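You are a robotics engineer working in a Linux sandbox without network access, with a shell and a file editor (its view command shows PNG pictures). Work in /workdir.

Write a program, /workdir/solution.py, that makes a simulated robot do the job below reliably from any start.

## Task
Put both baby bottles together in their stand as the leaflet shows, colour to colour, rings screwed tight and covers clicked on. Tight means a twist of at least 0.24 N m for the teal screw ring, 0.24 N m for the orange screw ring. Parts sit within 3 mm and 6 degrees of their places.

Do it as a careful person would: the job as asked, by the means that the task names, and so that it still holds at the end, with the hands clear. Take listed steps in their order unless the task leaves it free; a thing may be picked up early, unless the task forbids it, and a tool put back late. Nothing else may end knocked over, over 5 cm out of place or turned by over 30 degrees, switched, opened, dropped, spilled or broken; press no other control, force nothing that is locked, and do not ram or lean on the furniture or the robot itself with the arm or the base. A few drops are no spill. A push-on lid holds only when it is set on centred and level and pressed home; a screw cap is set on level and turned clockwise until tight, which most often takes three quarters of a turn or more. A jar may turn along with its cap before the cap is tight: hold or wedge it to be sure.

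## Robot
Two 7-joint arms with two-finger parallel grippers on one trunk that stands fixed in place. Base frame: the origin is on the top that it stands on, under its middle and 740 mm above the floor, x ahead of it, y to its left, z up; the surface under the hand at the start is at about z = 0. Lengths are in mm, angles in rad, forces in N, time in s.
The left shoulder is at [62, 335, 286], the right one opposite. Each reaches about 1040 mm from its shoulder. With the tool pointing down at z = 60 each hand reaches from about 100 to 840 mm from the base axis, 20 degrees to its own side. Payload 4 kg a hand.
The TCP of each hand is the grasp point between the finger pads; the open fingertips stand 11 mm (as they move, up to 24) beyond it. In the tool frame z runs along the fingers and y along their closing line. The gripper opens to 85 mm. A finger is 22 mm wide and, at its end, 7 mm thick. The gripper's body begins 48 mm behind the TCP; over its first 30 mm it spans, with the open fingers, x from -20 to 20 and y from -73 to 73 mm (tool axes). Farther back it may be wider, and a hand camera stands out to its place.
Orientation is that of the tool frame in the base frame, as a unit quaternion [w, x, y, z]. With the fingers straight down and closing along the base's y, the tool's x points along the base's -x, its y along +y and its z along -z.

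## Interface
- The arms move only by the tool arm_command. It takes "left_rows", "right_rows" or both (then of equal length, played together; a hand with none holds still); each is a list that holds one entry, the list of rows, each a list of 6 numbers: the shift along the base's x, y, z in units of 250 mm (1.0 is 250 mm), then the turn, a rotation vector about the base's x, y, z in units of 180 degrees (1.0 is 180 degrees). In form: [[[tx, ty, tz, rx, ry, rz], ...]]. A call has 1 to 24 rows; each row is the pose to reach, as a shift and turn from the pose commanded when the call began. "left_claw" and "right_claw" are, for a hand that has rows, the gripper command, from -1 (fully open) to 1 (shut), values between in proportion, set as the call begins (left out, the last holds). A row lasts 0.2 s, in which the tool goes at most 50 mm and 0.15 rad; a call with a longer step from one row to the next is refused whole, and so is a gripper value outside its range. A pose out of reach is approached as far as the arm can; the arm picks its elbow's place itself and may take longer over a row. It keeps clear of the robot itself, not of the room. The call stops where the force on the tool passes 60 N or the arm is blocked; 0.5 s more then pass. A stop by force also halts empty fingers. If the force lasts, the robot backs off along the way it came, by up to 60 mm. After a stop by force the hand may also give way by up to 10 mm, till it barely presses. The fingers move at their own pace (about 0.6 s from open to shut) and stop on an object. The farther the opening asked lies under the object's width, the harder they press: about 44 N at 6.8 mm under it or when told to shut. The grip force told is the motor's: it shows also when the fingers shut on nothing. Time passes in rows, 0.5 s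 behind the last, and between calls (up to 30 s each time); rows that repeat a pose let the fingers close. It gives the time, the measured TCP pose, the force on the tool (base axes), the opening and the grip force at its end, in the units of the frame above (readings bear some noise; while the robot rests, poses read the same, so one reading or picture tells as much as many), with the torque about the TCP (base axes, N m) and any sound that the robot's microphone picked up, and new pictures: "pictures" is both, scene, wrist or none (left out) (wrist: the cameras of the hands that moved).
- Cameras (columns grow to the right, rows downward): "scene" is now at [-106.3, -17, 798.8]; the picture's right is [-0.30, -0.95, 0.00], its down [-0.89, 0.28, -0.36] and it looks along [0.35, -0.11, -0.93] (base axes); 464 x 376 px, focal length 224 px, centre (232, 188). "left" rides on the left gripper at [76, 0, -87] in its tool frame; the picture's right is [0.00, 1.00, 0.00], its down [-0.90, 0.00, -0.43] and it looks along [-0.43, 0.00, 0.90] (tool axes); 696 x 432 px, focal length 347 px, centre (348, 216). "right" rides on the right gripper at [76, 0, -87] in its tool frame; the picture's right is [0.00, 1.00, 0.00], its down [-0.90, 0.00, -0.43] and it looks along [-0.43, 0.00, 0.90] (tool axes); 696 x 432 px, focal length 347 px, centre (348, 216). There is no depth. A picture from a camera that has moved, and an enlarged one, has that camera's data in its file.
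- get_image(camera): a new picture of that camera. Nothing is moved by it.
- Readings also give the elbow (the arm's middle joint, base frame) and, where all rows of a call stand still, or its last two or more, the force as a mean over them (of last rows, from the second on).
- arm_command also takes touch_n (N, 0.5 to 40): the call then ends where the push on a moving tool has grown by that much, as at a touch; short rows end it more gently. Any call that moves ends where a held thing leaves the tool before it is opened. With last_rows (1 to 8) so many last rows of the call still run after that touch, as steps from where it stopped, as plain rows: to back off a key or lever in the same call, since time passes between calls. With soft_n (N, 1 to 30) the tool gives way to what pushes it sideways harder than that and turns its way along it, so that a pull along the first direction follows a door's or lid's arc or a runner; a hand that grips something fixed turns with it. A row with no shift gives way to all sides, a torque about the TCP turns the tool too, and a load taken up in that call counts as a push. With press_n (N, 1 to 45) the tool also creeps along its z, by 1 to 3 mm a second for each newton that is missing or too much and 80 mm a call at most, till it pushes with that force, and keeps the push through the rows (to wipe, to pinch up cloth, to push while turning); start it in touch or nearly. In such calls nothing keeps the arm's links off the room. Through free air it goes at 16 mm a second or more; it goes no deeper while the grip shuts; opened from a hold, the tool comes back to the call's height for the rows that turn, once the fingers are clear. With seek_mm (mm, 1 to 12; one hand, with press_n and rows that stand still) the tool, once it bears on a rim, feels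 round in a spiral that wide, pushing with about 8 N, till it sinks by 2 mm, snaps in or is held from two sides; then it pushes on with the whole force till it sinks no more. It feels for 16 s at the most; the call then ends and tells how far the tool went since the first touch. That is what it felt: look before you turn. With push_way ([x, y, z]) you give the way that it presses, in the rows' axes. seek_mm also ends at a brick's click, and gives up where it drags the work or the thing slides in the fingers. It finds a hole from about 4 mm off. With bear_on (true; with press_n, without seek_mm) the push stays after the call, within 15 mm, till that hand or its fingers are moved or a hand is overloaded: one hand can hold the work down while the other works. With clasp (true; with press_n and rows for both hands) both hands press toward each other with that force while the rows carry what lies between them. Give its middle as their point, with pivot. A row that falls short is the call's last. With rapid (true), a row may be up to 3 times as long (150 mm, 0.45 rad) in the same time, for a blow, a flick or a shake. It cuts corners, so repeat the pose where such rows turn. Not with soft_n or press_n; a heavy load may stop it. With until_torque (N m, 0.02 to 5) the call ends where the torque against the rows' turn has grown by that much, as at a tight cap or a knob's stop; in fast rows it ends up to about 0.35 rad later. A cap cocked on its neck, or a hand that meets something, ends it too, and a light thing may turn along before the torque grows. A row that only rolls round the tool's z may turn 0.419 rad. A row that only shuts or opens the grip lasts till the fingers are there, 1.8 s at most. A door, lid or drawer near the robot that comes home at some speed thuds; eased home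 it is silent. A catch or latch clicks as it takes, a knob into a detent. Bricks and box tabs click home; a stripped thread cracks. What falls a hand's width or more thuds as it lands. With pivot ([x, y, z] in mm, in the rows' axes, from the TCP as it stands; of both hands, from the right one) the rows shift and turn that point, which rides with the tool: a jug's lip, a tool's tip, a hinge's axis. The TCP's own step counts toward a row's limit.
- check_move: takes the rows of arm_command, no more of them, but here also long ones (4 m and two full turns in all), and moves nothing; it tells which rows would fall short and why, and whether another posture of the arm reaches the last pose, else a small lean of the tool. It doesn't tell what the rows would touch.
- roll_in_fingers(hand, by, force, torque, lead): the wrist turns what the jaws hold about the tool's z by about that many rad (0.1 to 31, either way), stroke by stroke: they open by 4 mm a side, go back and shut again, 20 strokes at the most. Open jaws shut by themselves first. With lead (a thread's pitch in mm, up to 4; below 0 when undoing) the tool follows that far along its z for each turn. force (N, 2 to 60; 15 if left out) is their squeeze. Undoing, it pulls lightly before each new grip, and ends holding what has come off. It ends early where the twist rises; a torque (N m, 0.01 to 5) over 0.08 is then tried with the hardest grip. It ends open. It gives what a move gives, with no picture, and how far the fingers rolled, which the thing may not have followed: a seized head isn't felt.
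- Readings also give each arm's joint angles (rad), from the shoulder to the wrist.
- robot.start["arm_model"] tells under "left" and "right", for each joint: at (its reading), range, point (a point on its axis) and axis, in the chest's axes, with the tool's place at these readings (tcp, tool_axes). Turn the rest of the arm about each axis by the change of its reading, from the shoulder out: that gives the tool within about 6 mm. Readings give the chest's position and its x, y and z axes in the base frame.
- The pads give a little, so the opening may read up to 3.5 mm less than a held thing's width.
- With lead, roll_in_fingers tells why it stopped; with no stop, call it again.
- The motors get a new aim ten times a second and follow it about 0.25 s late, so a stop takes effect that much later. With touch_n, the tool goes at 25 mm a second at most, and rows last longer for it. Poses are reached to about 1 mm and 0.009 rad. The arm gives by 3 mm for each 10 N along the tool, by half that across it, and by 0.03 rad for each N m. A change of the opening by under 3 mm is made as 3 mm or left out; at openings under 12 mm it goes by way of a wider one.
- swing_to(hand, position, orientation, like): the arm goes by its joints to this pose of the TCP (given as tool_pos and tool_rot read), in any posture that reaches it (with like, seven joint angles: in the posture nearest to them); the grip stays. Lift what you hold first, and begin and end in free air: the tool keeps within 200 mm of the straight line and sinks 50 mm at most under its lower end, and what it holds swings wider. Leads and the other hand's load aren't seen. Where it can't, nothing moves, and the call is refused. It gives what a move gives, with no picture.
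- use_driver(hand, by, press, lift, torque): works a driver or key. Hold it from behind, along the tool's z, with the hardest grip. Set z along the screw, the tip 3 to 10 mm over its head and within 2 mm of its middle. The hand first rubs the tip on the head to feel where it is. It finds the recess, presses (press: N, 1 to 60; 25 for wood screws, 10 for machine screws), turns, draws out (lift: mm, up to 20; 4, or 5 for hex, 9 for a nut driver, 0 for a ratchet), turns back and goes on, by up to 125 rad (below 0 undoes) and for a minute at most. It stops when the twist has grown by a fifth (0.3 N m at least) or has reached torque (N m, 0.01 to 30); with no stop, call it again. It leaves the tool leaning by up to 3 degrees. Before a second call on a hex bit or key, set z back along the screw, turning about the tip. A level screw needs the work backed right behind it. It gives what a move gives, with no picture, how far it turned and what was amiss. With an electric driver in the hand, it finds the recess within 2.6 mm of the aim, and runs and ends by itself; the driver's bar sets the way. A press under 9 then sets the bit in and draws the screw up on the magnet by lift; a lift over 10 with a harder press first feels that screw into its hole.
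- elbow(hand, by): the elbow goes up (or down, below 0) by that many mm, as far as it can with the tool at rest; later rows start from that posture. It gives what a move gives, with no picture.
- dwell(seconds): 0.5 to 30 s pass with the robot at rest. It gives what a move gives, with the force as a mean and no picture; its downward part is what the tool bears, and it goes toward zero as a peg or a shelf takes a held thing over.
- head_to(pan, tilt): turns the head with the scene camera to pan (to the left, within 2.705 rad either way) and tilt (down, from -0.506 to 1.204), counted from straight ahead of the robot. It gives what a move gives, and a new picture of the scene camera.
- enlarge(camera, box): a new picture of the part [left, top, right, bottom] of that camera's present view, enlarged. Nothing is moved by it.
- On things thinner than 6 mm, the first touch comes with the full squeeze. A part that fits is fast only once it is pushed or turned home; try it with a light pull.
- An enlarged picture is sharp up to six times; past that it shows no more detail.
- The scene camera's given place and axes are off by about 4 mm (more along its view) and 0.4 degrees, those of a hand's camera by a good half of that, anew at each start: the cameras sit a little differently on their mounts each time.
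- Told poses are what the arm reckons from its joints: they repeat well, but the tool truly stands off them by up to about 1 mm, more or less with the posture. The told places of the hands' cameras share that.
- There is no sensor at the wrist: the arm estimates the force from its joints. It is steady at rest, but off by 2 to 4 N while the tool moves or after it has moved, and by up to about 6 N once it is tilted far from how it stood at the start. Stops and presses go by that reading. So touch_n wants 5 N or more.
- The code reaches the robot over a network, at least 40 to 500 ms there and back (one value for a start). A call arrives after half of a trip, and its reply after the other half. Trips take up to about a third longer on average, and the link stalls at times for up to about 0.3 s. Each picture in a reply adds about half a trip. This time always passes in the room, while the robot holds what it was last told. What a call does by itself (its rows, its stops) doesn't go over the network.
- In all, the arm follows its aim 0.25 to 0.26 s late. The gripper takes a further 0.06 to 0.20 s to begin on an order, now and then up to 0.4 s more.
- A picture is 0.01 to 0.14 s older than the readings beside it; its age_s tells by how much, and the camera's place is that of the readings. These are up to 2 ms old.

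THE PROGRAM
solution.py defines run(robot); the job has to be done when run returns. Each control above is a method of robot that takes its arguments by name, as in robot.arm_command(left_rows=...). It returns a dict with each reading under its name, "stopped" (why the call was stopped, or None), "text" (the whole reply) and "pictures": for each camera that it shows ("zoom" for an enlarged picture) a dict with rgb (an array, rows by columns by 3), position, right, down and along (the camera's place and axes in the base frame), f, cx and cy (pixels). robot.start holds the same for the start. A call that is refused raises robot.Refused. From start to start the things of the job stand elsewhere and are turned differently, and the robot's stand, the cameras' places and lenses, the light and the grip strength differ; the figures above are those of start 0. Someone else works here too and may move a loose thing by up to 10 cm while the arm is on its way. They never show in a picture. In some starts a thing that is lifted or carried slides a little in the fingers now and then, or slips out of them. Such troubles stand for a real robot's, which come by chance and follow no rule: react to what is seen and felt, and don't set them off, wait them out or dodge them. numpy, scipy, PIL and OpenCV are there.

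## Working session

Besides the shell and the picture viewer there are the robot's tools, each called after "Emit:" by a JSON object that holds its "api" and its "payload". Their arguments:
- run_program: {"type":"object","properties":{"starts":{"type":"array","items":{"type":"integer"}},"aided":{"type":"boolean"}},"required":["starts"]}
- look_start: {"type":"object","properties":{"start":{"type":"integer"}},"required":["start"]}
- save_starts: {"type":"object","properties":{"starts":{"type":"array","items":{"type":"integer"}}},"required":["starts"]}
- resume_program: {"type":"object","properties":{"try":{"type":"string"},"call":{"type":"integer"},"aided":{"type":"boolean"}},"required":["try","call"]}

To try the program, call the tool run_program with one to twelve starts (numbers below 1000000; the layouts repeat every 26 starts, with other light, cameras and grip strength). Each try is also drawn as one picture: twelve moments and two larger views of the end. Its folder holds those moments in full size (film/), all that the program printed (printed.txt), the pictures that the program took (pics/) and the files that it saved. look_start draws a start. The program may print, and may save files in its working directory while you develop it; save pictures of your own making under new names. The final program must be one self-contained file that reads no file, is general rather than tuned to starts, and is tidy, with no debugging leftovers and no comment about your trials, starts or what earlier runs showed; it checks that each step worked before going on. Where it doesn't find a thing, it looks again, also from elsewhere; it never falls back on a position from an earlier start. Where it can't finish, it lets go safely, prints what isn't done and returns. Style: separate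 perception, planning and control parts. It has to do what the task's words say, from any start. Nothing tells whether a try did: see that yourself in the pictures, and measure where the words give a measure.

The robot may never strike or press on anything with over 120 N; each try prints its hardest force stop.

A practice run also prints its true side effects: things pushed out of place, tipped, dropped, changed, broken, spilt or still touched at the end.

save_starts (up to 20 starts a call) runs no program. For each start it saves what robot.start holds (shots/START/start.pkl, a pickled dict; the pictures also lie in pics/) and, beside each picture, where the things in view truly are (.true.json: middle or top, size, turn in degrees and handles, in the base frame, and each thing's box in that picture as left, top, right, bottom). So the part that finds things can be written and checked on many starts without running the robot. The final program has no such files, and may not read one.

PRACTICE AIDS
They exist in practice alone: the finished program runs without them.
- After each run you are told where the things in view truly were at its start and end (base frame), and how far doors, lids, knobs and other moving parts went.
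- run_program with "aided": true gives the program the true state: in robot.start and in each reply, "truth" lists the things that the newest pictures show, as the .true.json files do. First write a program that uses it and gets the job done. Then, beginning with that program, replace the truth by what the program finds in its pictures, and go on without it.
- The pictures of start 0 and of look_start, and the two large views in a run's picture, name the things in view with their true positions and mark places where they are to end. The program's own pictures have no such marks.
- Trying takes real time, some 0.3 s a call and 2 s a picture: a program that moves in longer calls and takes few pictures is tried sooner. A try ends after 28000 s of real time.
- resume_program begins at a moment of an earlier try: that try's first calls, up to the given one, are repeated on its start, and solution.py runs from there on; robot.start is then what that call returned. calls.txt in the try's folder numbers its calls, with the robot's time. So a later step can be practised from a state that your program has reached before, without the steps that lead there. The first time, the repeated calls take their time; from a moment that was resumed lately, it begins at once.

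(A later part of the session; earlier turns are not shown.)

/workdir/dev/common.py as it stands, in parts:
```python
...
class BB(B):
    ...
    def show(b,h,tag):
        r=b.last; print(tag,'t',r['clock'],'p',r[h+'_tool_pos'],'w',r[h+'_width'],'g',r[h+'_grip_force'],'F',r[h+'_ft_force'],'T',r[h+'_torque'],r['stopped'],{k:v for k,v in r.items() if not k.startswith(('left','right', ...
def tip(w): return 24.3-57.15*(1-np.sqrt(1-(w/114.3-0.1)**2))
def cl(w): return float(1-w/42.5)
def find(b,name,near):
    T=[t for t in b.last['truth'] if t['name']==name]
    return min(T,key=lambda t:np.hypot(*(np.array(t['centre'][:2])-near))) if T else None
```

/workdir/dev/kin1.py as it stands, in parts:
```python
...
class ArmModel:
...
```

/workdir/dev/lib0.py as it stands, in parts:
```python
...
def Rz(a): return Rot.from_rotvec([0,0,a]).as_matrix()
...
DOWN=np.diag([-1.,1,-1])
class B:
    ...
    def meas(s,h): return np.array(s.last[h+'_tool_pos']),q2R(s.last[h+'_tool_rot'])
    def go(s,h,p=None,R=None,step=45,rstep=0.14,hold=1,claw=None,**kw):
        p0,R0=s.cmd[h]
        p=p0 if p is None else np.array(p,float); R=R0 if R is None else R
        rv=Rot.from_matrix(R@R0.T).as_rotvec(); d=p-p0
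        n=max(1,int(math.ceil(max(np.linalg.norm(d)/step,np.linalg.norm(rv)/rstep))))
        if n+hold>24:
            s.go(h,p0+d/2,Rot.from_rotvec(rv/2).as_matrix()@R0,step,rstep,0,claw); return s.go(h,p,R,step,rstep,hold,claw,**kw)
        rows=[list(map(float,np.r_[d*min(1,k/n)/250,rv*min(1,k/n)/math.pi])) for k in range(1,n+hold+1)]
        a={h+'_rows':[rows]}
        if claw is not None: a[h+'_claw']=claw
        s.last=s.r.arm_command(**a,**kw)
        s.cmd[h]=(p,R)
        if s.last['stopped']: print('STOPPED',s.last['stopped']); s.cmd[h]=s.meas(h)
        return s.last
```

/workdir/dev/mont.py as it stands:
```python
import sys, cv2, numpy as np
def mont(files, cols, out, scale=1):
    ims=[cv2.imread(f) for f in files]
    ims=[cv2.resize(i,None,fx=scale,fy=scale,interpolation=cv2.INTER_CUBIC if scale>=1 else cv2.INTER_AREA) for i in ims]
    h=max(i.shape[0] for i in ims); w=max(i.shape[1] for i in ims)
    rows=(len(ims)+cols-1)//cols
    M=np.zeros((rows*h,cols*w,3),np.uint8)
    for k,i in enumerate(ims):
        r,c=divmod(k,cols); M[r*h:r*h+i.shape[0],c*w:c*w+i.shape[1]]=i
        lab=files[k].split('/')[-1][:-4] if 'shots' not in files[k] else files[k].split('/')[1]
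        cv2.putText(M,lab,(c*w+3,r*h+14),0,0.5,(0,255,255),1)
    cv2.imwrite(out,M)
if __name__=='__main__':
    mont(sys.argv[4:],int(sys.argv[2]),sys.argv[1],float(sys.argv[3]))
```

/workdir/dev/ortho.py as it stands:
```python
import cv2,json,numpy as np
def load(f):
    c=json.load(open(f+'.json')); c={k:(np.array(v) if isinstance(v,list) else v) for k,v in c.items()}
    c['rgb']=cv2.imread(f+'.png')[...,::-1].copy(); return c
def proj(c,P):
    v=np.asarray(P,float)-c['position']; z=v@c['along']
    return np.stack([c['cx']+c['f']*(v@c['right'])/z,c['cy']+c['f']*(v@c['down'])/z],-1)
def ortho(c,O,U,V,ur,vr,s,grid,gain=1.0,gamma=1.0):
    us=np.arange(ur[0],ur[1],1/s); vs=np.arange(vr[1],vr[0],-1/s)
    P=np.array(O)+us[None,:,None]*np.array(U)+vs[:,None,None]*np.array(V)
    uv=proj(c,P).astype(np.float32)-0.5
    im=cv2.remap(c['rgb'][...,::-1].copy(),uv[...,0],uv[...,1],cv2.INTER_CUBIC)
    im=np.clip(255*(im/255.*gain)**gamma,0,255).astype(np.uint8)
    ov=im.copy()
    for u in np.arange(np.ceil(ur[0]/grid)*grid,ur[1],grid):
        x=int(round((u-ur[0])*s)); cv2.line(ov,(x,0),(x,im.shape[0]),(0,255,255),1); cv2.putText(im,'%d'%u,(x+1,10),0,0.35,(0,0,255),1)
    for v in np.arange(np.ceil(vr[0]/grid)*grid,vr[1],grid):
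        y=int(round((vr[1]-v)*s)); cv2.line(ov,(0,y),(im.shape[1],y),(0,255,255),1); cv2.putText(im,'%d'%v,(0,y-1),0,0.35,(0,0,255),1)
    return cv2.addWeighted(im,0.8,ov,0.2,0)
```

Emit:
{"api": "run_program", "payload": {"starts": [10], "aided": true}}

```text
start 10: the program ran to its end; ended at 105 s after 60 calls; force stops 0; side effects: fb bottle teal is still touched; picture: runs/008_start10/film.png
truly, at the start (base frame, mm): bottle stand middle [633.0, -60.0, 17.0], turned 3.0 degrees; teal star bottle middle [339.0, -102.0, 53.0], turned 89.0 degrees; vent tube middle [433.0, 38.0, 12.0], turned 42.0 degrees; bottle teat middle [696.0, -200.0, 18.0], turned 73.0 degrees; orange star bottle middle [579.0, 115.0, 53.0], turned -22.0 degrees; vent tube middle [834.0, -63.0, 12.0], turned -17.0 degrees; bottle teat middle [493.0, -132.0, 18.0], turned 29.0 degrees; teal screw ring middle [606.0, -221.0, 10.0], turned -96.0 degrees; teal bottle cover middle [196.0, -163.0, 24.0], turned -51.0 degrees; orange screw ring middle [779.0, -207.0, 10.0], turned 11.0 degrees; orange bottle cover middle [750.0, 40.0, 24.0], turned 55.0 degrees; bottle leaflet middle [484.0, 292.0, 133.0], turned 2.0 degrees; tube holder middle [240.0, -25.0, 33.0], turned -90.0 degrees
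truly, at the end (base frame, mm): bottle stand middle [633.0, -60.0, 17.0], turned 3.0 degrees; teal star bottle middle [585.0, -63.0, 60.0], turned 89.0 degrees; vent tube middle [585.0, -63.0, 74.0], turned 141.0 degrees; bottle teat middle [696.0, -200.0, 18.0], turned 73.0 degrees; orange star bottle middle [579.0, 115.0, 53.0], turned -22.0 degrees; vent tube middle [834.0, -63.0, 12.0], turned -17.0 degrees; bottle teat middle [585.0, -63.0, 133.0], turned 29.0 degrees; teal screw ring middle [610.0, -214.0, 10.0], turned -101.0 degrees; teal bottle cover middle [196.0, -163.0, 24.0], turned -51.0 degrees; orange screw ring middle [779.0, -207.0, 10.0], turned 11.0 degrees; orange bottle cover middle [750.0, 40.0, 24.0], turned 55.0 degrees; tube holder middle [240.0, -25.0, 33.0], turned -90.0 degrees; bottle leaflet middle [484.0, 292.0, 133.0], turned 2.0 degrees; tube holder middle [960.0, -25.0, 33.0], turned -90.0 degrees
 or arm so far': '45 N', 'stops so far': 1}
open t 81.6 p [585.2, -62.6, 140.9] w 43.9 g 0.1 F [-0.9, 0.5, 0.1] T [-0.49, -0.34, 0.1] None {'the left upper arm leant on something, up to 5 N': '', 'hardest press of base, trunk or arm so far': '45 N', 'stops so far': 1}
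down t 89.6 p [605.5, -220.4, 22.4] w 77.9 g 0.0 F [0.5, 0.9, 0.8] T [-0.24, -0.03, 0.17] None {'the left upper arm leant on something, up to 7 N': '', 'hardest press of base, trunk or arm so far': '45 N', 'stops so far': 1}
grip t 92.2 p [605.5, -220.4, 22.3] w 52.8 g 20.6 F [0.5, 0.9, 1.0] T [-0.24, -0.02, 0.16] None {'the left upper arm leant on something, up to 6 N': '', 'hardest press of base, trunk or arm so far': '45 N', 'stops so far': 1}
STOPPED stopped in row 3 (right hand): the held thing left the tool; the commanded pose is now the measured one
lifted t 95.4 p [605.8, -220.8, 260.7] w 46.9 g 0.0 F [-0.6, 0.3, -0.1] T [-0.34, -0.09, -0.07] None {'the left upper arm leant on something, up to 8 N': '', 'hardest press of base, trunk or arm so far': '45 N', 'stops so far': 1}
above t 100.0 p [584.6, -62.4, 149.3] w 46.9 g 0.1 F [0.3, 0.6, 1.9] T [-0.3, -0.17, 0.07] None {'the left upper arm leant on something, up to 7 N': '', 'hardest press of base, trunk or arm so far': '45 N', 'stops so far': 1}
clock: 100.0
left_tool_pos: [326.1, 347.4, 415.5]
left_tool_rot: [-0.004, -0.001, 1.0, 0.001]
left_ft_force: [-1.4, -1.2, 0.0]
left_mean force: [-1.37, -1.29, -0.03]
left_torque: [0.3, -0.2, -0.07]
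left_width: 85.1
left_grip_force: 0.1
left_joint angles: [0.714, -0.161, 0.639, 1.628, 0.098, 1.651, 3.067]
left_elbow: [16.2, 376.0, 701.9]
right_tool_pos: [584.6, -62.4, 149.3]
right_tool_rot: [-0.001, 0.0, 1.0, 0.0]
right_ft_force: [0.3, 0.6, 1.9]
right_mean force: [0.31, 0.65, 1.72]
right_torque: [-0.3, -0.17, 0.07]
right_width: 46.9
right_grip_force: 0.1
right_joint angles: [0.012, 1.094, -1.211, 1.15, 0.988, 1.475, 2.096]
right_elbow: [431.2, -335.0, 484.0]
right joints allow a turn about the tool's z of: [6.109, -1.047]
the left upper arm leant on something, up to 7 N
chest position: [-0.0, 0.0, 285.9]
chest axes: [[1.0, 0.0, 0.0], [0.0, 1.0, 0.0001], [0.0, -0.0001, 1.0]]
head pan, tilt: [-0.154, 0.871]
hardest press of base, trunk or arm so far: 45 N
stops so far: 1
touch t 104.9 p [585.5, -62.2, 113.0] w 47.5 g 1.9 F [-1.0, 0.4, 6.3] T [-0.32, -0.09, 0.09] None {'the left upper arm leant on something, up to 7 N': '', 'hardest press of base, trunk or arm so far': '45 N', 'stops so far': 1}
```

```bash
cd /workdir; grep -v '^left_\|^right_\|^chest' runs/008_start10/printed.txt | head -26| cut -c1-260; P=runs/008_start10/pics; ls $P/*.png | xargs -n1 basename | tr '\n' ' '; python3 dev/mont.py view/a.png 4 0.66 $(ls $P/*_right.png $P/*zoom.png | sort | tail -n +2)
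```

```text
STOPPED stopped in row 8 (left hand): the arm was blocked (upper arm on something outside); the commanded pose is now the measured one
down t 10.7 p [339.0, -101.6, 113.2] w 66.0 g 0.1 F [-0.7, -0.2, 0.6] T [-0.17, -0.21, 0.07] None {'the left upper arm leant on something, up to 13 N': '', 'hardest press of base, trunk or arm so far': '45 N', 'stops so far': 1}
grip t 12.9 p [339.0, -101.6, 113.3] w 39.3 g 9.8 F [-0.7, -0.1, 1.0] T [-0.18, -0.22, 0.08] None {'the left upper arm leant on something, up to 11 N': '', 'hardest press of base, trunk or arm so far': '45 N', 'stops so far': 1}
lifted t 15.5 p [338.8, -101.4, 259.8] w 39.3 g 9.2 F [0.0, 0.2, -1.7] T [-0.38, -0.15, -0.21] None {'the left upper arm leant on something, up to 14 N': '', 'hardest press of base, trunk or arm so far': '45 N', 'stops so far': 1}
over t 19.0 p [584.9, -61.8, 159.6] w 39.3 g 9.9 F [-0.7, 0.8, 0.5] T [-0.39, -0.14, 0.13] None {'the left upper arm leant on something, up to 7 N': '', 'hardest press of base, trunk or arm so far': '45 N', 'stops so far': 1}
above t 23.2 p [585.2, -62.6, 128.5] w 39.3 g 9.7 F [-0.2, 0.7, 0.7] T [-0.29, -0.02, 0.06] None {'the left upper arm leant on something, up to 7 N': '', 'hardest press of base, trunk or arm so far': '45 N', 'stops so far': 1}
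STOPPED stopped in row 7 (right hand): the force on the tool changed by as much as was asked; the commanded pose now lies on the row's line, as far along as the tool got
touch t 25.3 p [586.0, -61.8, 120.2] w 39.3 g 9.8 F [-0.9, -0.2, 1.5] T [-0.2, -0.07, 0.06] stopped in row 7 (right hand): the force on the tool changed by as much as was asked; the commanded pose now lies on the row's line, as far along as the tool got {'the 
open t 27.2 p [585.0, -61.6, 120.2] w 55.4 g 0.1 F [-0.4, 0.0, 0.8] T [-0.14, -0.01, 0.05] None {'the left upper arm leant on something, up to 6 N': '', 'hardest press of base, trunk or arm so far': '45 N', 'stops so far': 1}
swing 2.8s None [ 0.199  0.81  -0.77   0.824  0.529  1.656  2.403] [-0.05  0.92 -0.63  1.18 -0.18  1.39  1.93] [-0.054, 0.927, -0.656, 1.176, -0.157, 1.386, 1.916]
down t 36.7 p [475.5, -10.0, 31.2] w 37.0 g 0.0 F [-0.7, -0.3, 1.8] T [-0.22, -0.33, 0.2] None {'the left upper arm leant on something, up to 9 N': '', 'hardest press of base, trunk or arm so far': '45 N', 'stops so far': 1}
grip t 38.9 p [475.6, -10.0, 31.4] w 15.8 g 9.5 F [-0.6, -0.3, 2.0] T [-0.2, -0.32, 0.19] None {'the left upper arm leant on something, up to 8 N': '', 'hardest press of base, trunk or arm so far': '45 N', 'stops so far': 1}
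lifted t 42.0 p [475.5, -9.3, 281.8] w 15.8 g 9.4 F [-1.5, -0.1, 0.4] T [-0.22, -0.37, -0.17] None {'the left upper arm leant on something, up to 8 N': '', 'hardest press of base, trunk or arm so far': '45 N', 'stops so far': 1}
swing 5.8s None [-0.017  0.805 -0.698  1.134 -0.204  1.478  1.791] [-0.55  0.85 -1.48  1.75  1.06  0.71  2.84] [-0.553, 0.845, -1.477, 1.751, 1.045, 0.7, 2.848]
STOPPED stopped in row 15 (right hand): the force on the tool changed by as much as was asked; the commanded pose now lies on the row's line, as far along as the tool got
touch t 54.2 p [580.4, -68.3, 141.2] w 15.8 g 8.8 F [-0.2, 0.9, 1.3] T [-0.41, -0.17, -0.12] stopped in row 15 (right hand): the force on the tool changed by as much as was asked; the commanded pose now lies on the row's line, as far along as the tool got {'th
[580.23842789 -68.59535627 138.5893699 ]
swing 3.3s None [-0.661  0.806 -1.562  1.789  0.976  0.731  2.902] [-0.24  0.82 -1.43  1.38  0.81  1.6   2.05] [-0.244, 0.82, -1.428, 1.386, 0.812, 1.59, 2.046]
down t 68.2 p [492.7, -132.1, 27.0] w 54.5 g 0.1 F [-1.9, 0.7, 2.7] T [-0.3, -0.47, 0.2] None {'the left upper arm leant on something, up to 8 N': '', 'hardest press of base, trunk or arm so far': '45 N', 'stops so far': 1}
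grip t 70.4 p [492.8, -132.2, 27.2] w 26.7 g 1.6 F [-1.8, 0.7, 3.0] T [-0.29, -0.47, 0.21] None {'the left upper arm leant on something, up to 6 N': '', 'hardest press of base, trunk or arm so far': '45 N', 'stops so far': 1}
lifted t 73.4 p [492.8, -132.1, 259.7] w 26.7 g 2.0 F [-0.2, 0.8, -0.5] T [-0.39, -0.14, -0.04] None {'the left upper arm leant on something, up to 7 N': '', 'hardest press of base, trunk or arm so far': '45 N', 'stops so far': 1}
above t 77.5 p [585.3, -62.4, 150.9] w 26.7 g 1.9 F [-0.8, 0.3, -0.2] T [-0.42, -0.28, 0.28] None {'the left upper arm leant on something, up to 8 N': '', 'hardest press of base, trunk or arm so far': '45 N', 'stops so far': 1}
STOPPED stopped in row 8 (right hand): the force on the tool changed by as much as was asked; the commanded pose now lies on the row's line, as far along as the tool got
touch t 79.8 p [585.2, -62.7, 140.9] w 27.1 g 2.7 F [-1.0, 0.2, 1.0] T [-0.48, -0.34, 0.11] stopped in row 8 (right hand): the force on the tool changed by as much as was asked; the commanded pose now lies on the row's line, as far along as the tool got {'the 
open t 81.6 p [585.2, -62.6, 140.9] w 43.9 g 0.1 F [-0.9, 0.5, 0.1] T [-0.49, -0.34, 0.1] None {'the left upper arm leant on something, up to 5 N': '', 'hardest press of base, trunk or arm so far': '45 N', 'stops so far': 1}
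down t 89.6 p [605.5, -220.4, 22.4] w 77.9 g 0.0 F [0.5, 0.9, 0.8] T [-0.24, -0.03, 0.17] None {'the left upper arm leant on something, up to 7 N': '', 'hardest press of base, trunk or arm so far': '45 N', 'stops so far': 1}
000_left.png 000_right.png 000_scene.png 011_right.png 017_right.png 018_right.png 021_right.png 022_zoom.png 026_right.png 027_right.png 029_right.png 031_right.png 035_right.png 035_scene.png 036_right.png 037_right.png 040_right.png 041_zoom.png 053_right.png 057_right.png 058_right.png 061_right.png 062_zoom.png 071_right.png 074_right.png 076_right.png 077_zoom.png 
```

View /workdir/view/a.png

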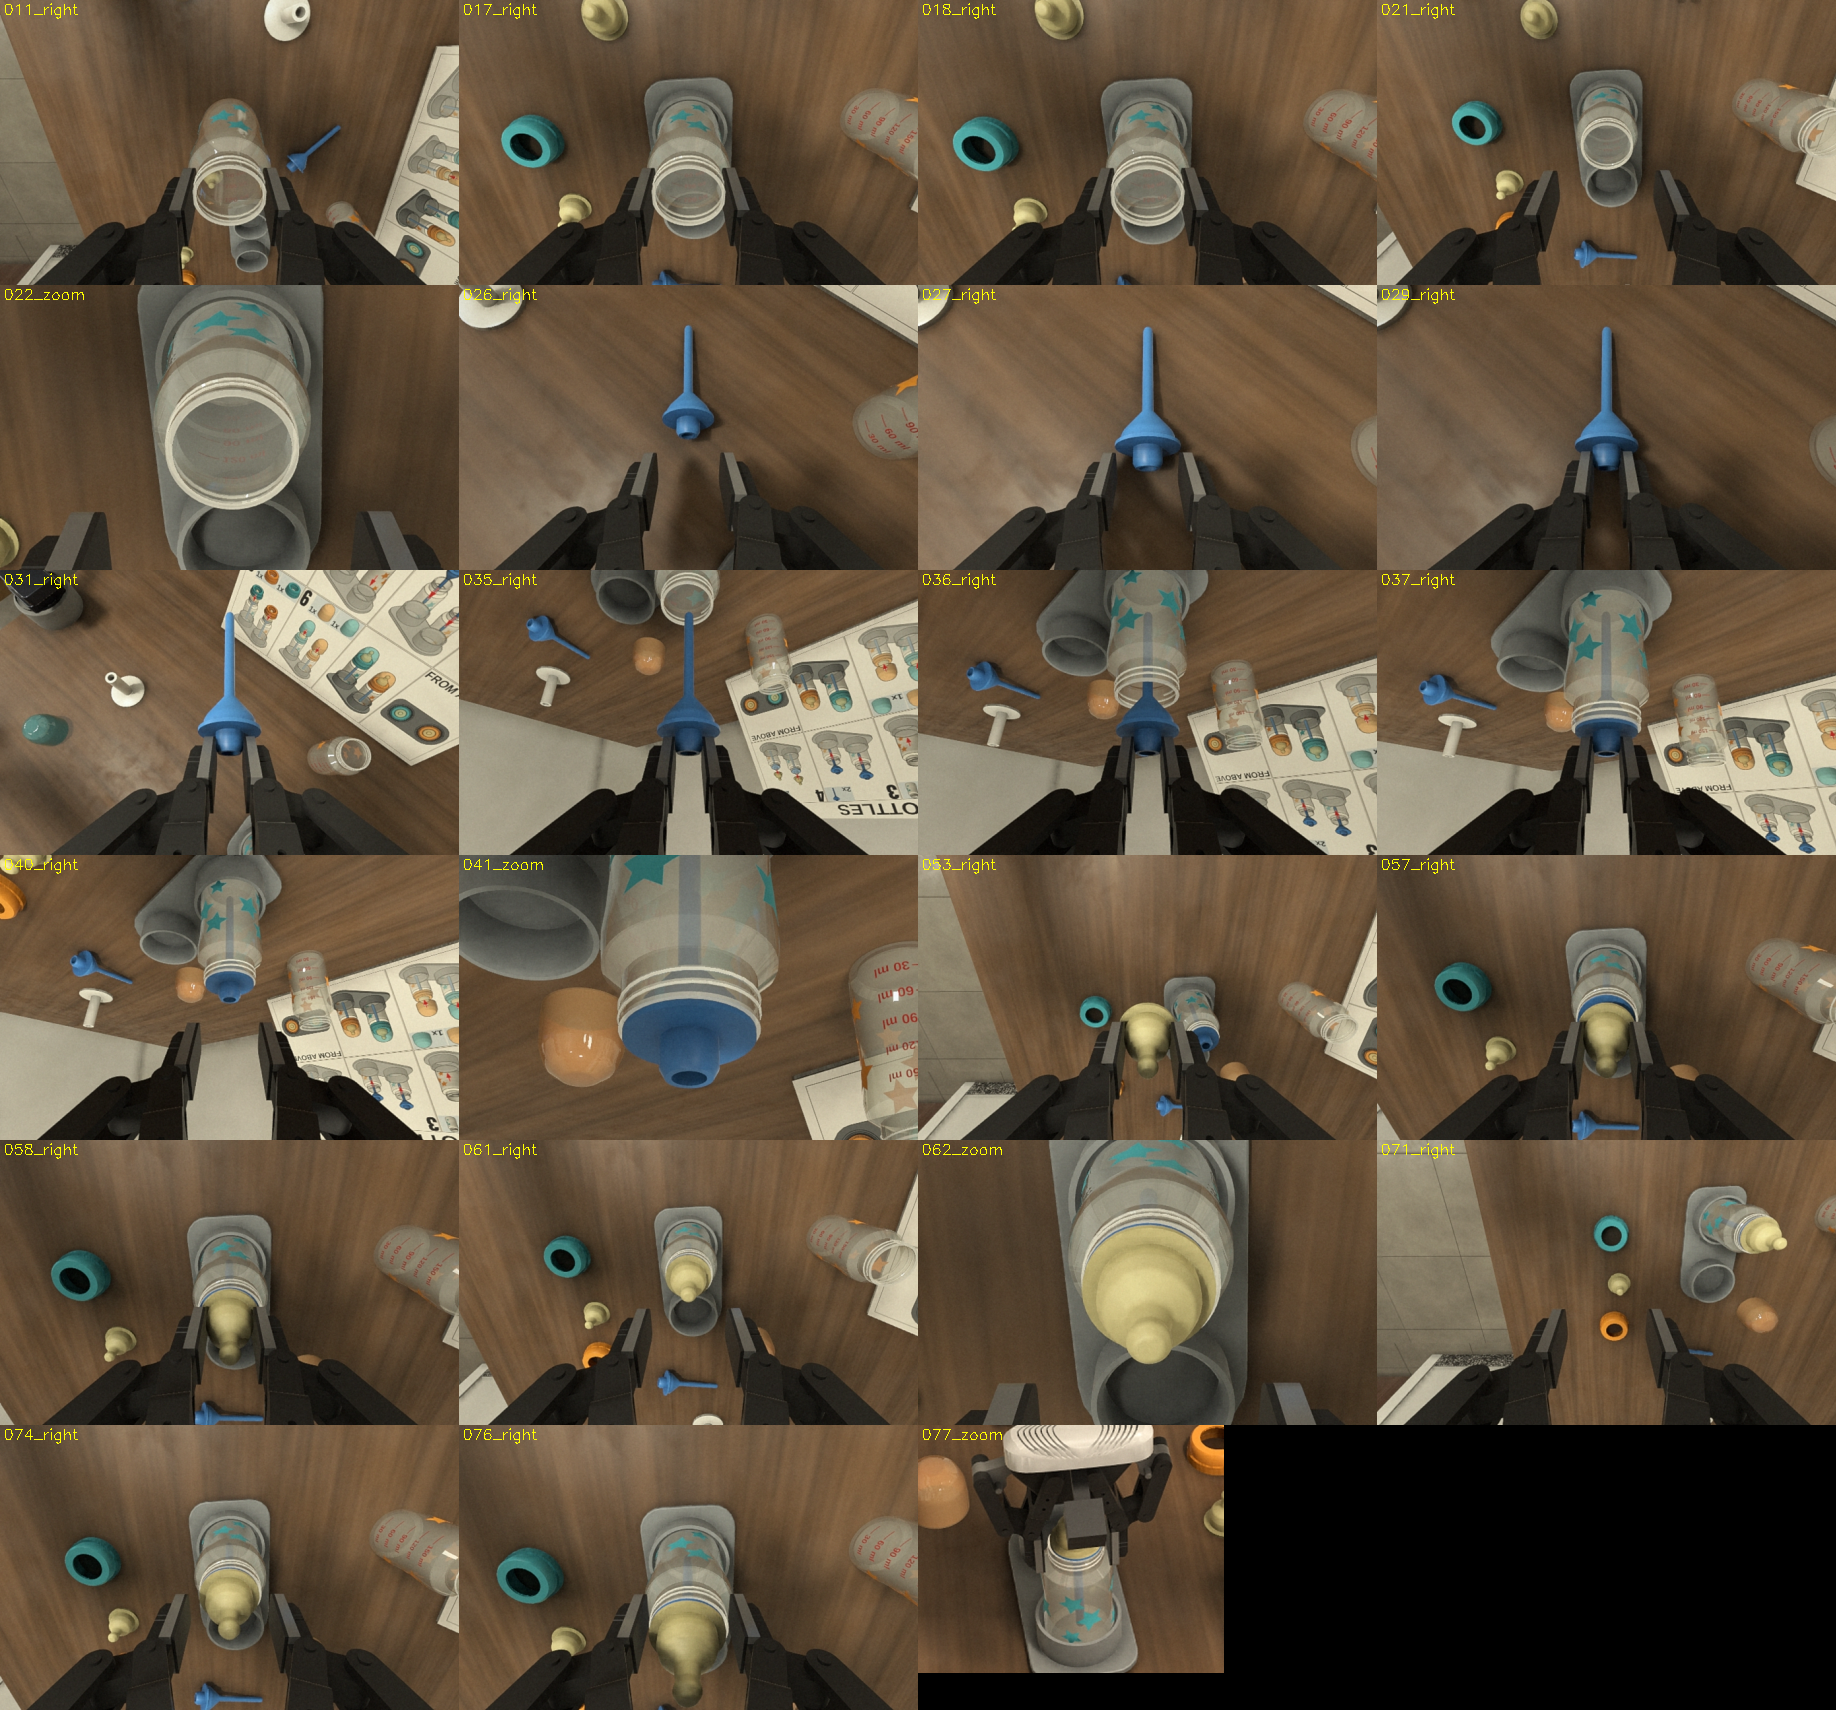

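```bash
cd /workdir
tail -22 runs/008_start10/calls.txt | tr '\n' ';'; python3 - <<'E'
import sys,glob; sys.path.insert(0,'/workdir/dev')
from ortho import *
ims=[]
for s in (25,10,8,21):
    c=load(f'/workdir/shots/{s}/pics/000_scene')
    ims.append(ortho(c,[0,0,0],[0,-1,0],[1,0,0],(-900,900),(-400,1400),0.5,100,1.2,0.7))
cv2.imwrite('/workdir/view/a.png',np.vstack([np.hstack(ims[:2]),np.hstack(ims[2:])]))
E
```

```text
39 70.4 s arm_command;40 71.6 s arm_command;41 73.4 s arm_command;42 74.9 s arm_command;43 76.1 s arm_command;44 77.5 s arm_command;45 79.8 s arm_command;46 81.6 s arm_command;47 83.2 s arm_command;48 83.5 s enlarge;49 84.8 s arm_command;50 86.4 s arm_command;51 88.2 s arm_command;52 89.6 s arm_command;53 92.2 s arm_command;54 93.6 s arm_command;55 95.4 s arm_command;56 97.2 s arm_command;57 98.4 s arm_command;58 100.0 s arm_command;59 104.9 s arm_command;60 105.0 s enlarge;
```

View /workdir/view/a.png

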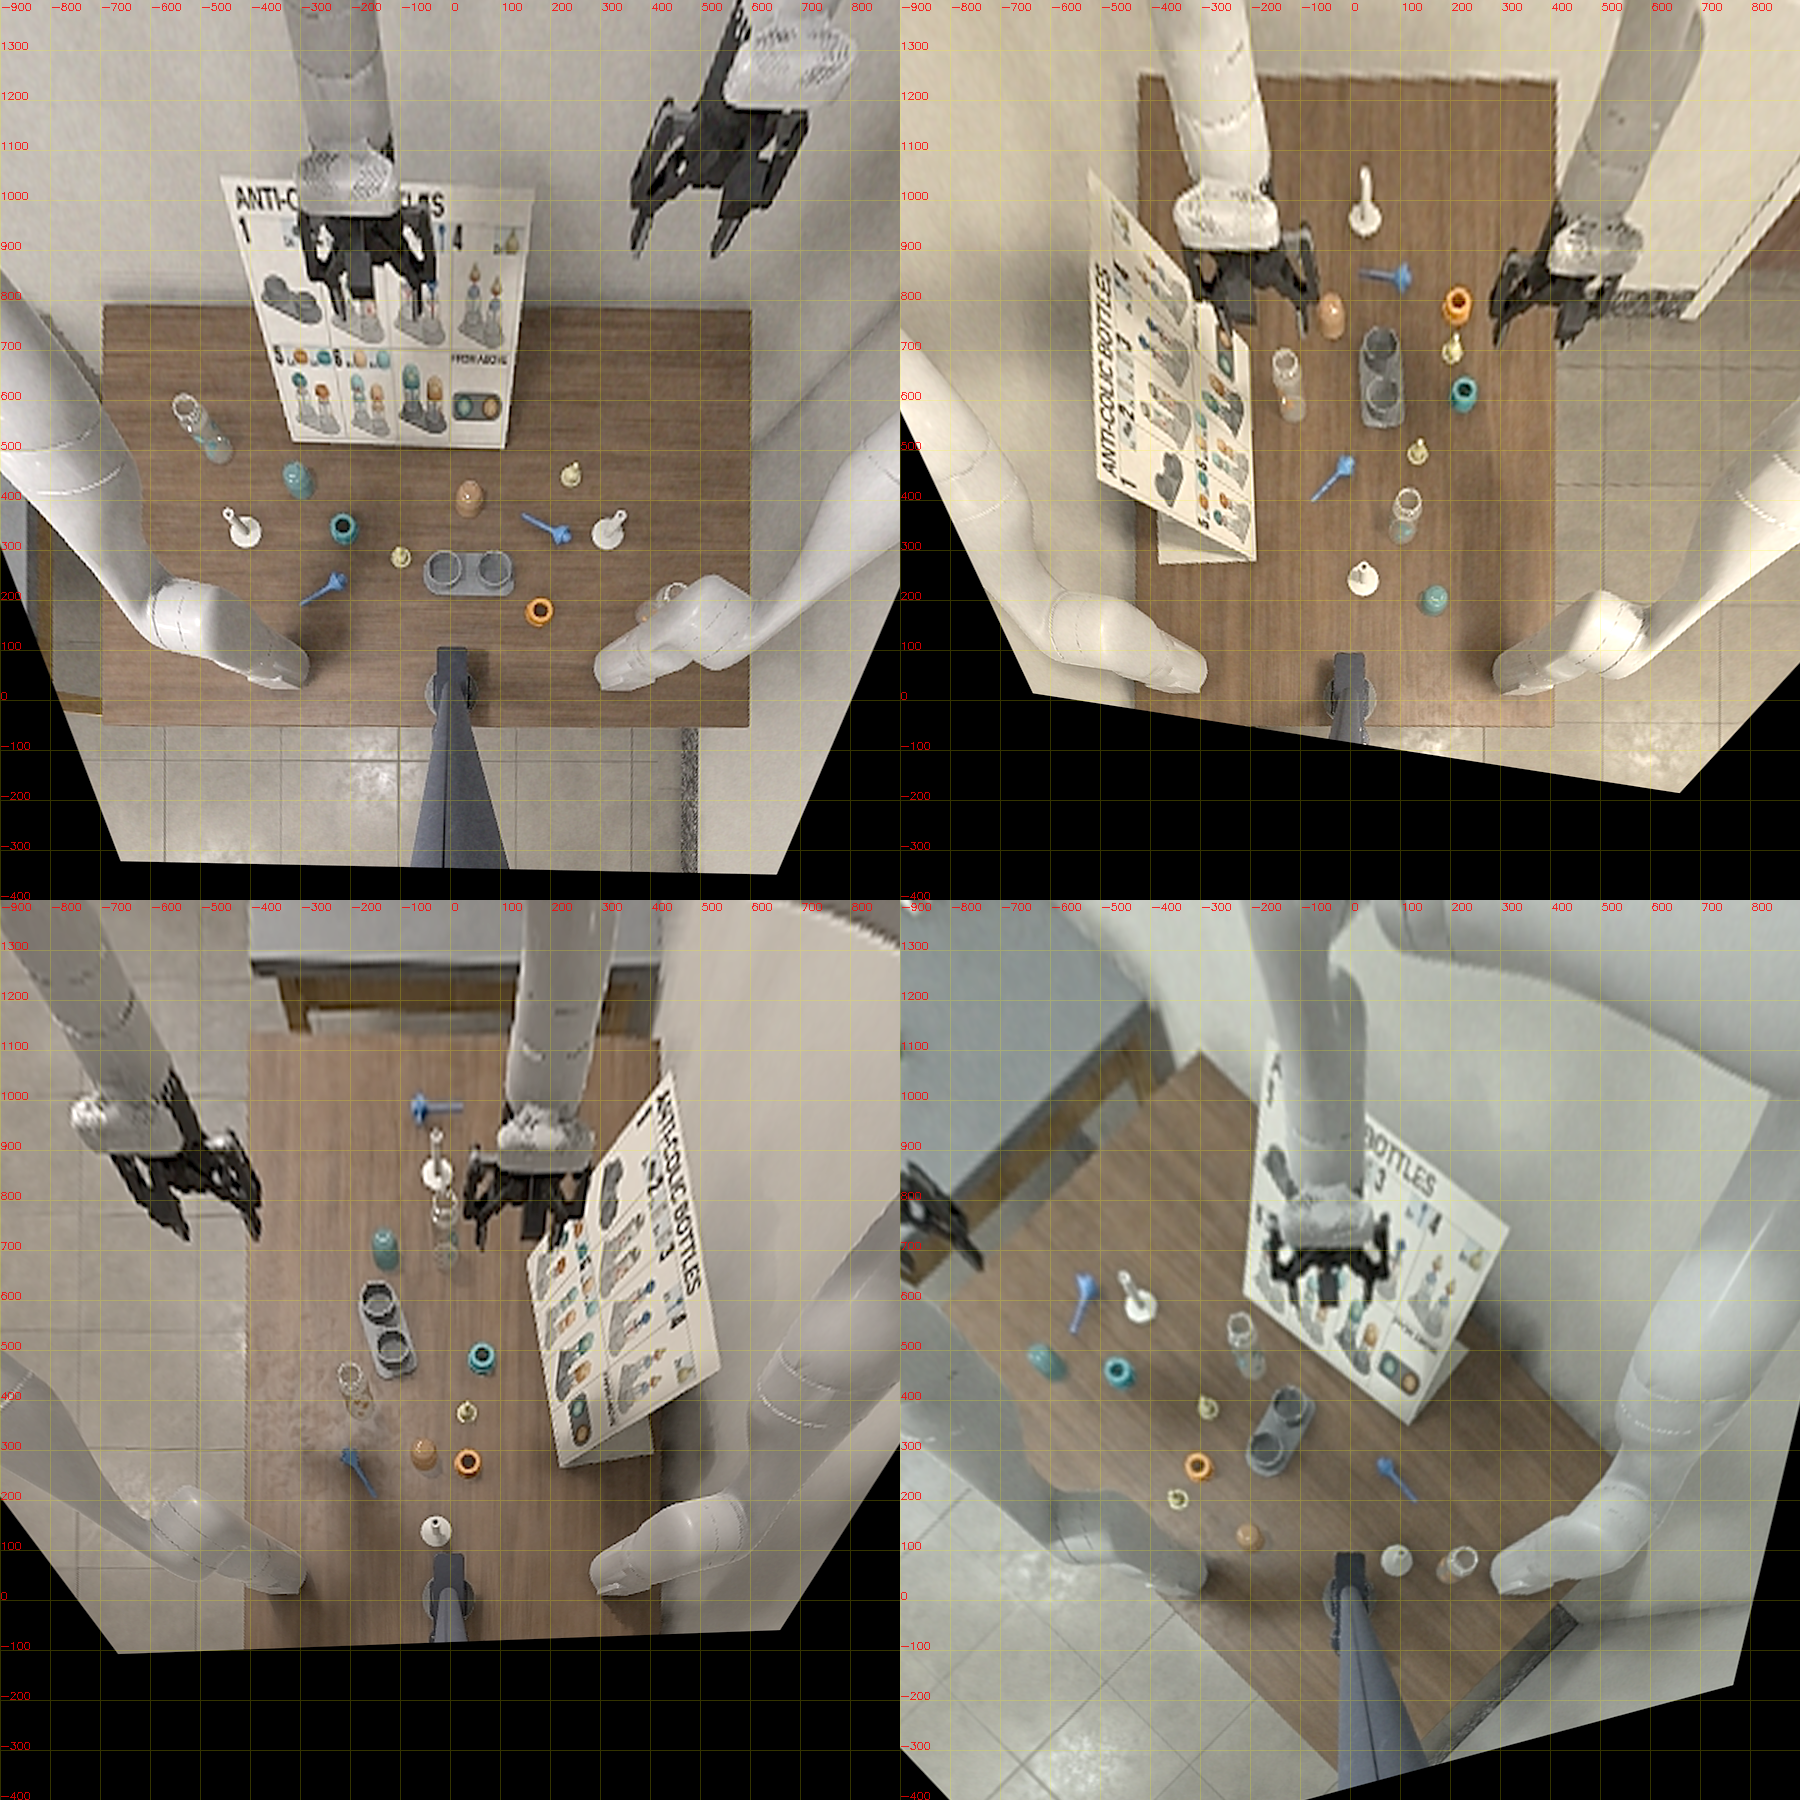

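```bash
cd /workdir
python3 - <<'E'
import pickle
d=pickle.load(open('/workdir/shots/0/start.pkl','rb'))
open('/workdir/dev/common.py','a').write("ARM0=%r\nMODELS={h:ArmModel(ARM0[h],[0,0,285.8]) for h in ARM0}\n"%d['arm_model'])
E
sed -i "s/'clock','stopped'))})/'clock','stopped','the left','hardest','stops so'))})/; s/r\[h+'_torque'\],r\['stopped'\]/r[h+'_torque']/" dev/common.py
sed -i "s/print('STOPPED',s.last\['stopped'\])/print('STOPPED',s.last['stopped'][:110])/" dev/lib0.py
cat > dev/body.py <<'E'
def run(robot):
    b=BB(robot); h='right'
    b.go('left',[380,250,430])
    well=np.array([585,-62.5])
    def over(xy,z,R=None,**k): return b.go(h,[xy[0],xy[1],z],R,**k)
    R=Rz(2.5)@DOWN
    over([610,-214],200,R,claw=cl(78),pictures='wrist'); t=find(b,'teal screw ring',[610,-214]); print(t)
    xy=t['centre'][:2]; z=tip(53)+1.3
    over(xy,z+30); over(xy,z,step=15,hold=2); b.go(h,claw=1,hold=5); b.show(h,'grip')
    over(xy,z+30,step=15); over(xy,200,pictures='wrist'); b.show(h,'lifted')
    over(well,200); over(well,150,step=15); over(well,138,step=10,hold=2,pictures='wrist'); b.show(h,'above')
    over(well,110,step=2,touch_n=6,pictures='wrist'); b.show(h,'touch')
    print(b.last["right joints allow a turn about the tool's z of"])
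    def turn(a,n,**k):
        rows=[[0,0,0,0,0,-a*(i+1)/n/np.pi] for i in range(n)]
        b.last=robot.arm_command(right_rows=[rows],pictures='wrist',**k); b.cmd[h]=b.meas(h)
        R=b.cmd[h][1]; b.show(h,'turn %.2f'%np.arctan2(-R[1,0],-R[0,0])); print(b.last['stopped'],[ (t['name'],t['centre'],t['yaw']) for t in b.last['truth'] if 'teal s' in t['name']])
    for i in range(8):
        turn(0.7,5,press_n=8)
E
cat dev/lib0.py dev/kin1.py dev/common.py dev/body.py > solution.py
```

```text
(no output)
```

Emit:
{"api": "resume_program", "payload": {"try": "runs/008_start10", "call": 55, "aided": true}}

```text
start 10: the program ran to its end; ended at 128 s after 19 calls; force stops 0; side effects: fb teat orange is still touched; fb teat orange does not stay where it was left; fb vent teal does not stay where it was left; picture: runs/009_start10/film.png
truly, at the start (base frame, mm): bottle stand middle [633.0, -60.0, 17.0], turned 3.0 degrees; teal star bottle middle [339.0, -102.0, 53.0], turned 89.0 degrees; vent tube middle [433.0, 38.0, 12.0], turned 42.0 degrees; bottle teat middle [696.0, -200.0, 18.0], turned 73.0 degrees; orange star bottle middle [579.0, 115.0, 53.0], turned -22.0 degrees; vent tube middle [834.0, -63.0, 12.0], turned -17.0 degrees; bottle teat middle [493.0, -132.0, 18.0], turned 29.0 degrees; teal screw ring middle [606.0, -221.0, 10.0], turned -96.0 degrees; teal bottle cover middle [196.0, -163.0, 24.0], turned -51.0 degrees; orange screw ring middle [779.0, -207.0, 10.0], turned 11.0 degrees; orange bottle cover middle [750.0, 40.0, 24.0], turned 55.0 degrees; bottle leaflet middle [484.0, 292.0, 133.0], turned 2.0 degrees; tube holder middle [240.0, -25.0, 33.0], turned -90.0 degrees
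truly, at the end (base frame, mm): bottle stand middle [634.0, -60.0, 17.0], turned 3.0 degrees; teal star bottle middle [587.0, -63.0, 60.0], turned 80.0 degrees; vent tube middle [587.0, -64.0, 73.0], turned 128.0 degrees; bottle teat middle [696.0, -200.0, 18.0], turned 73.0 degrees; orange star bottle middle [579.0, 115.0, 53.0], turned -22.0 degrees; vent tube middle [834.0, -63.0, 12.0], turned -17.0 degrees; bottle teat middle [588.0, -64.0, 128.0], turned 11.0 degrees; teal screw ring middle [610.0, -214.0, 10.0], turned -101.0 degrees; teal bottle cover middle [196.0, -163.0, 24.0], turned -51.0 degrees; orange screw ring middle [779.0, -207.0, 10.0], turned 11.0 degrees; orange bottle cover middle [750.0, 40.0, 24.0], turned 55.0 degrees; bottle leaflet middle [484.0, 292.0, 133.0], turned 2.0 degrees; tube holder middle [240.0, -25.0, 33.0], turned -90.0 degrees; tube holder middle [960.0, -25.0, 33.0], turned -90.0 degrees
{'name': 'teal screw ring', 'centre': [610.0, -214.0, 10.0], 'size': [53.0, 53.0, 20.0], 'yaw': -101.0, 'tilt': 0, 'foot_top_z': [0.0, 20.0]}
grip t 105.0 p [606.5, -218.2, 59.9] w 0.0 g 27.9 F [0.3, 0.6, 1.9] T [-0.21, 0.17, 0.17] {}
lifted t 108.0 p [606.5, -218.2, 238.3] w 0.0 g 28.4 F [0.2, -1.3, 0.9] T [0.01, -0.09, 0.12] {}
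above t 112.7 p [581.4, -66.6, 176.0] w 0.0 g 28.2 F [-0.2, 0.7, 1.4] T [-0.21, -0.17, 0.19] {}
STOPPED stopped in row 5 (right hand): the force on the tool changed by as much as was asked; the commanded pose now l
touch t 114.4 p [581.4, -66.9, 172.9] w 0.0 g 25.1 F [-0.1, -0.2, 0.8] T [-0.12, -0.19, -0.03] {}
[6.283, -0.175]
turn 0.18 t 116.1 p [581.3, -66.0, 168.0] w 0.0 g 28.1 F [-0.9, 0.4, 6.2] T [-0.08, -0.26, 0.01] {}
None [('teal star bottle', [586.0, -62.0, 60.0], 87.0), ('teal screw ring', [610.0, -214.0, 10.0], -101.0)]
turn -0.52 t 117.9 p [581.7, -66.3, 166.5] w 0.0 g 28.0 F [-0.2, 0.2, 6.7] T [-0.14, -0.04, -0.15] {}
None [('teal star bottle', [586.0, -62.0, 60.0], 85.0), ('teal screw ring', [610.0, -214.0, 10.0], -101.0)]
turn -1.22 t 119.6 p [582.1, -66.4, 166.0] w 0.0 g 28.7 F [-0.7, 0.9, 8.4] T [-0.08, -0.33, -0.06] {}
None [('teal star bottle', [587.0, -62.0, 59.0], 84.0), ('teal screw ring', [610.0, -214.0, 10.0], -101.0)]
turn -1.92 t 121.3 p [581.8, -66.2, 166.2] w 0.0 g 27.8 F [-1.5, 0.3, 7.4] T [-0.12, -0.16, 0.03] {}
None [('teal star bottle', [587.0, -63.0, 60.0], 83.0), ('teal screw ring', [610.0, -214.0, 10.0], -101.0)]
turn -2.62 t 123.0 p [582.1, -65.8, 165.8] w 0.0 g 24.7 F [-0.1, 1.0, 10.3] T [-0.07, -0.06, 0.0] {}
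None [('teal star bottle', [587.0, -63.0, 60.0], 82.0), ('teal screw ring', [610.0, -214.0, 10.0], -101.0)]
turn 2.96 t 124.8 p [582.2, -65.0, 166.1] w 0.0 g 27.9 F [-3.1, 1.2, 8.2] T [-0.1, -0.32, -0.1] {}
None [('teal star bottle', [587.0, -63.0, 60.0], 82.0), ('teal screw ring', [610.0, -214.0, 10.0], -101.0)]
turn 2.26 t 126.6 p [582.4, -65.9, 166.2] w 0.0 g 28.2 F [-0.7, 0.7, 7.7] T [-0.12, 0.01, 0.16] {}
None [('teal star bottle', [587.0, -63.0, 60.0], 80.0), ('teal screw ring', [610.0, -214.0, 10.0], -101.0)]
turn 1.56 t 128.3 p [582.8, -66.4, 166.3] w 0.0 g 28.0 F [-1.2, 0.7, 8.0] T [0.02, -0.19, -0.07] {}
None [('teal star bottle', [587.0, -63.0, 60.0], 80.0), ('teal screw ring', [610.0, -214.0, 10.0], -101.0)]
```

```bash
cd /workdir
python3 - <<'E'
s=open('/workdir/dev/lib0.py').read()
s=s.replace("        return s.last\n","        elif np.linalg.norm(s.meas(h)[0]-p)>4 and not kw.get('press_n'): print('SHORT',[l for l in s.last['text'].split('\\n') if not l.startswith(('left_','right_','chest'))]); s.cmd[h]=s.meas(h)\n        return s.last\n")
open('/workdir/dev/lib0.py','w').write(s)
E
sed -i 's/R=Rz(2.5)@DOWN/R=DOWN/' dev/body.py; cat dev/lib0.py dev/kin1.py dev/common.py dev/body.py > solution.py
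```

```text
(no output)
```

Emit:
{"api": "resume_program", "payload": {"try": "runs/008_start10", "call": 55, "aided": true}}

```text
start 10: the program ran to its end; ended at 128 s after 19 calls; force stops 0; side effects: fb ring teal is still touched; picture: runs/010_start10/film.png
truly, at the start (base frame, mm): bottle stand middle [633.0, -60.0, 17.0], turned 3.0 degrees; teal star bottle middle [339.0, -102.0, 53.0], turned 89.0 degrees; vent tube middle [433.0, 38.0, 12.0], turned 42.0 degrees; bottle teat middle [696.0, -200.0, 18.0], turned 73.0 degrees; orange star bottle middle [579.0, 115.0, 53.0], turned -22.0 degrees; vent tube middle [834.0, -63.0, 12.0], turned -17.0 degrees; bottle teat middle [493.0, -132.0, 18.0], turned 29.0 degrees; teal screw ring middle [606.0, -221.0, 10.0], turned -96.0 degrees; teal bottle cover middle [196.0, -163.0, 24.0], turned -51.0 degrees; orange screw ring middle [779.0, -207.0, 10.0], turned 11.0 degrees; orange bottle cover middle [750.0, 40.0, 24.0], turned 55.0 degrees; bottle leaflet middle [484.0, 292.0, 133.0], turned 2.0 degrees; tube holder middle [240.0, -25.0, 33.0], turned -90.0 degrees
truly, at the end (base frame, mm): bottle stand middle [634.0, -60.0, 17.0], turned 3.0 degrees; teal star bottle middle [587.0, -62.0, 60.0], turned 66.0 degrees; vent tube middle [586.0, -62.0, 74.0], turned 118.0 degrees; bottle teat middle [696.0, -200.0, 18.0], turned 73.0 degrees; orange star bottle middle [579.0, 115.0, 53.0], turned -22.0 degrees; bottle teat middle [586.0, -63.0, 133.0], turned 6.0 degrees; teal screw ring middle [587.0, -62.0, 113.0], turned -62.0 degrees; teal bottle cover middle [196.0, -163.0, 24.0], turned -51.0 degrees; orange screw ring middle [779.0, -207.0, 10.0], turned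 11.0 degrees; orange bottle cover middle [750.0, 40.0, 24.0], turned 55.0 degrees; bottle leaflet middle [484.0, 292.0, 133.0], turned 2.0 degrees; tube holder middle [240.0, -25.0, 33.0], turned -90.0 degrees; tube holder middle [960.0, -25.0, 33.0], turned -90.0 degrees
{'name': 'teal screw ring', 'centre': [610.0, -214.0, 10.0], 'size': [53.0, 53.0, 20.0], 'yaw': -101.0, 'tilt': 0, 'foot_top_z': [0.0, 20.0]}
grip t 103.5 p [610.2, -214.2, 20.7] w 52.1 g 34.6 F [0.0, -0.1, 1.7] T [-0.25, -0.05, 0.13] {}
lifted t 106.5 p [609.9, -214.3, 199.3] w 52.1 g 35.1 F [-0.8, -0.8, -0.4] T [-0.12, -0.22, -0.17] {}
above t 111.2 p [585.1, -62.5, 136.9] w 51.5 g 33.7 F [-1.4, -0.2, 1.1] T [-0.07, -0.32, 0.12] {}
STOPPED stopped in row 12 (right hand): the force on the tool changed by as much as was asked; the commanded pose now 
touch t 114.3 p [584.8, -62.7, 119.2] w 51.5 g 33.1 F [-1.0, -0.1, 3.0] T [-0.25, 0.03, 0.21] {}
[6.283, -1.047]
turn -0.70 t 116.0 p [585.7, -62.0, 118.5] w 51.5 g 33.6 F [-2.3, -1.4, 8.6] T [-0.19, -0.14, 0.09] {}
None [('teal star bottle', [585.0, -63.0, 60.0], 74.0), ('teal screw ring', [585.0, -62.0, 116.0], -141.0)]
turn -1.40 t 117.7 p [585.7, -61.9, 118.1] w 51.5 g 33.6 F [-0.4, -1.6, 8.1] T [-0.11, 0.15, -0.05] {}
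None [('teal star bottle', [586.0, -62.0, 60.0], 73.0), ('teal screw ring', [586.0, -62.0, 115.0], 178.0)]
turn -2.11 t 119.5 p [585.6, -61.7, 118.0] w 51.5 g 33.5 F [-1.1, 0.2, 6.0] T [-0.1, -0.11, -0.02] {}
None [('teal star bottle', [586.0, -62.0, 60.0], 71.0), ('teal screw ring', [586.0, -62.0, 115.0], 138.0)]
turn -2.80 t 121.2 p [586.3, -61.4, 117.4] w 51.5 g 34.0 F [-1.9, -0.3, 6.9] T [-0.2, -0.16, -0.13] {}
None [('teal star bottle', [587.0, -62.0, 60.0], 69.0), ('teal screw ring', [587.0, -62.0, 114.0], 98.0)]
turn 2.78 t 123.0 p [586.3, -61.1, 116.9] w 51.5 g 33.6 F [-0.6, 0.1, 8.1] T [-0.2, -0.04, 0.13] {}
None [('teal star bottle', [587.0, -62.0, 60.0], 68.0), ('teal screw ring', [587.0, -62.0, 114.0], 58.0)]
turn 2.08 t 124.7 p [586.7, -61.4, 116.7] w 51.5 g 33.4 F [-1.7, 0.1, 6.6] T [-0.39, -0.14, -0.08] {}
None [('teal star bottle', [587.0, -62.0, 60.0], 68.0), ('teal screw ring', [587.0, -63.0, 113.0], 18.0)]
turn 1.38 t 126.4 p [586.4, -61.5, 116.3] w 51.5 g 33.8 F [-0.9, 1.2, 7.5] T [-0.18, 0.07, 0.22] {}
None [('teal star bottle', [587.0, -63.0, 61.0], 67.0), ('teal screw ring', [586.0, -63.0, 113.0], -22.0)]
turn 0.68 t 128.1 p [586.9, -61.3, 115.9] w 51.5 g 33.8 F [-0.8, 0.9, 8.1] T [-0.13, -0.05, 0.14] {}
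None [('teal star bottle', [587.0, -62.0, 60.0], 66.0), ('teal screw ring', [586.0, -62.0, 113.0], -62.0)]
```

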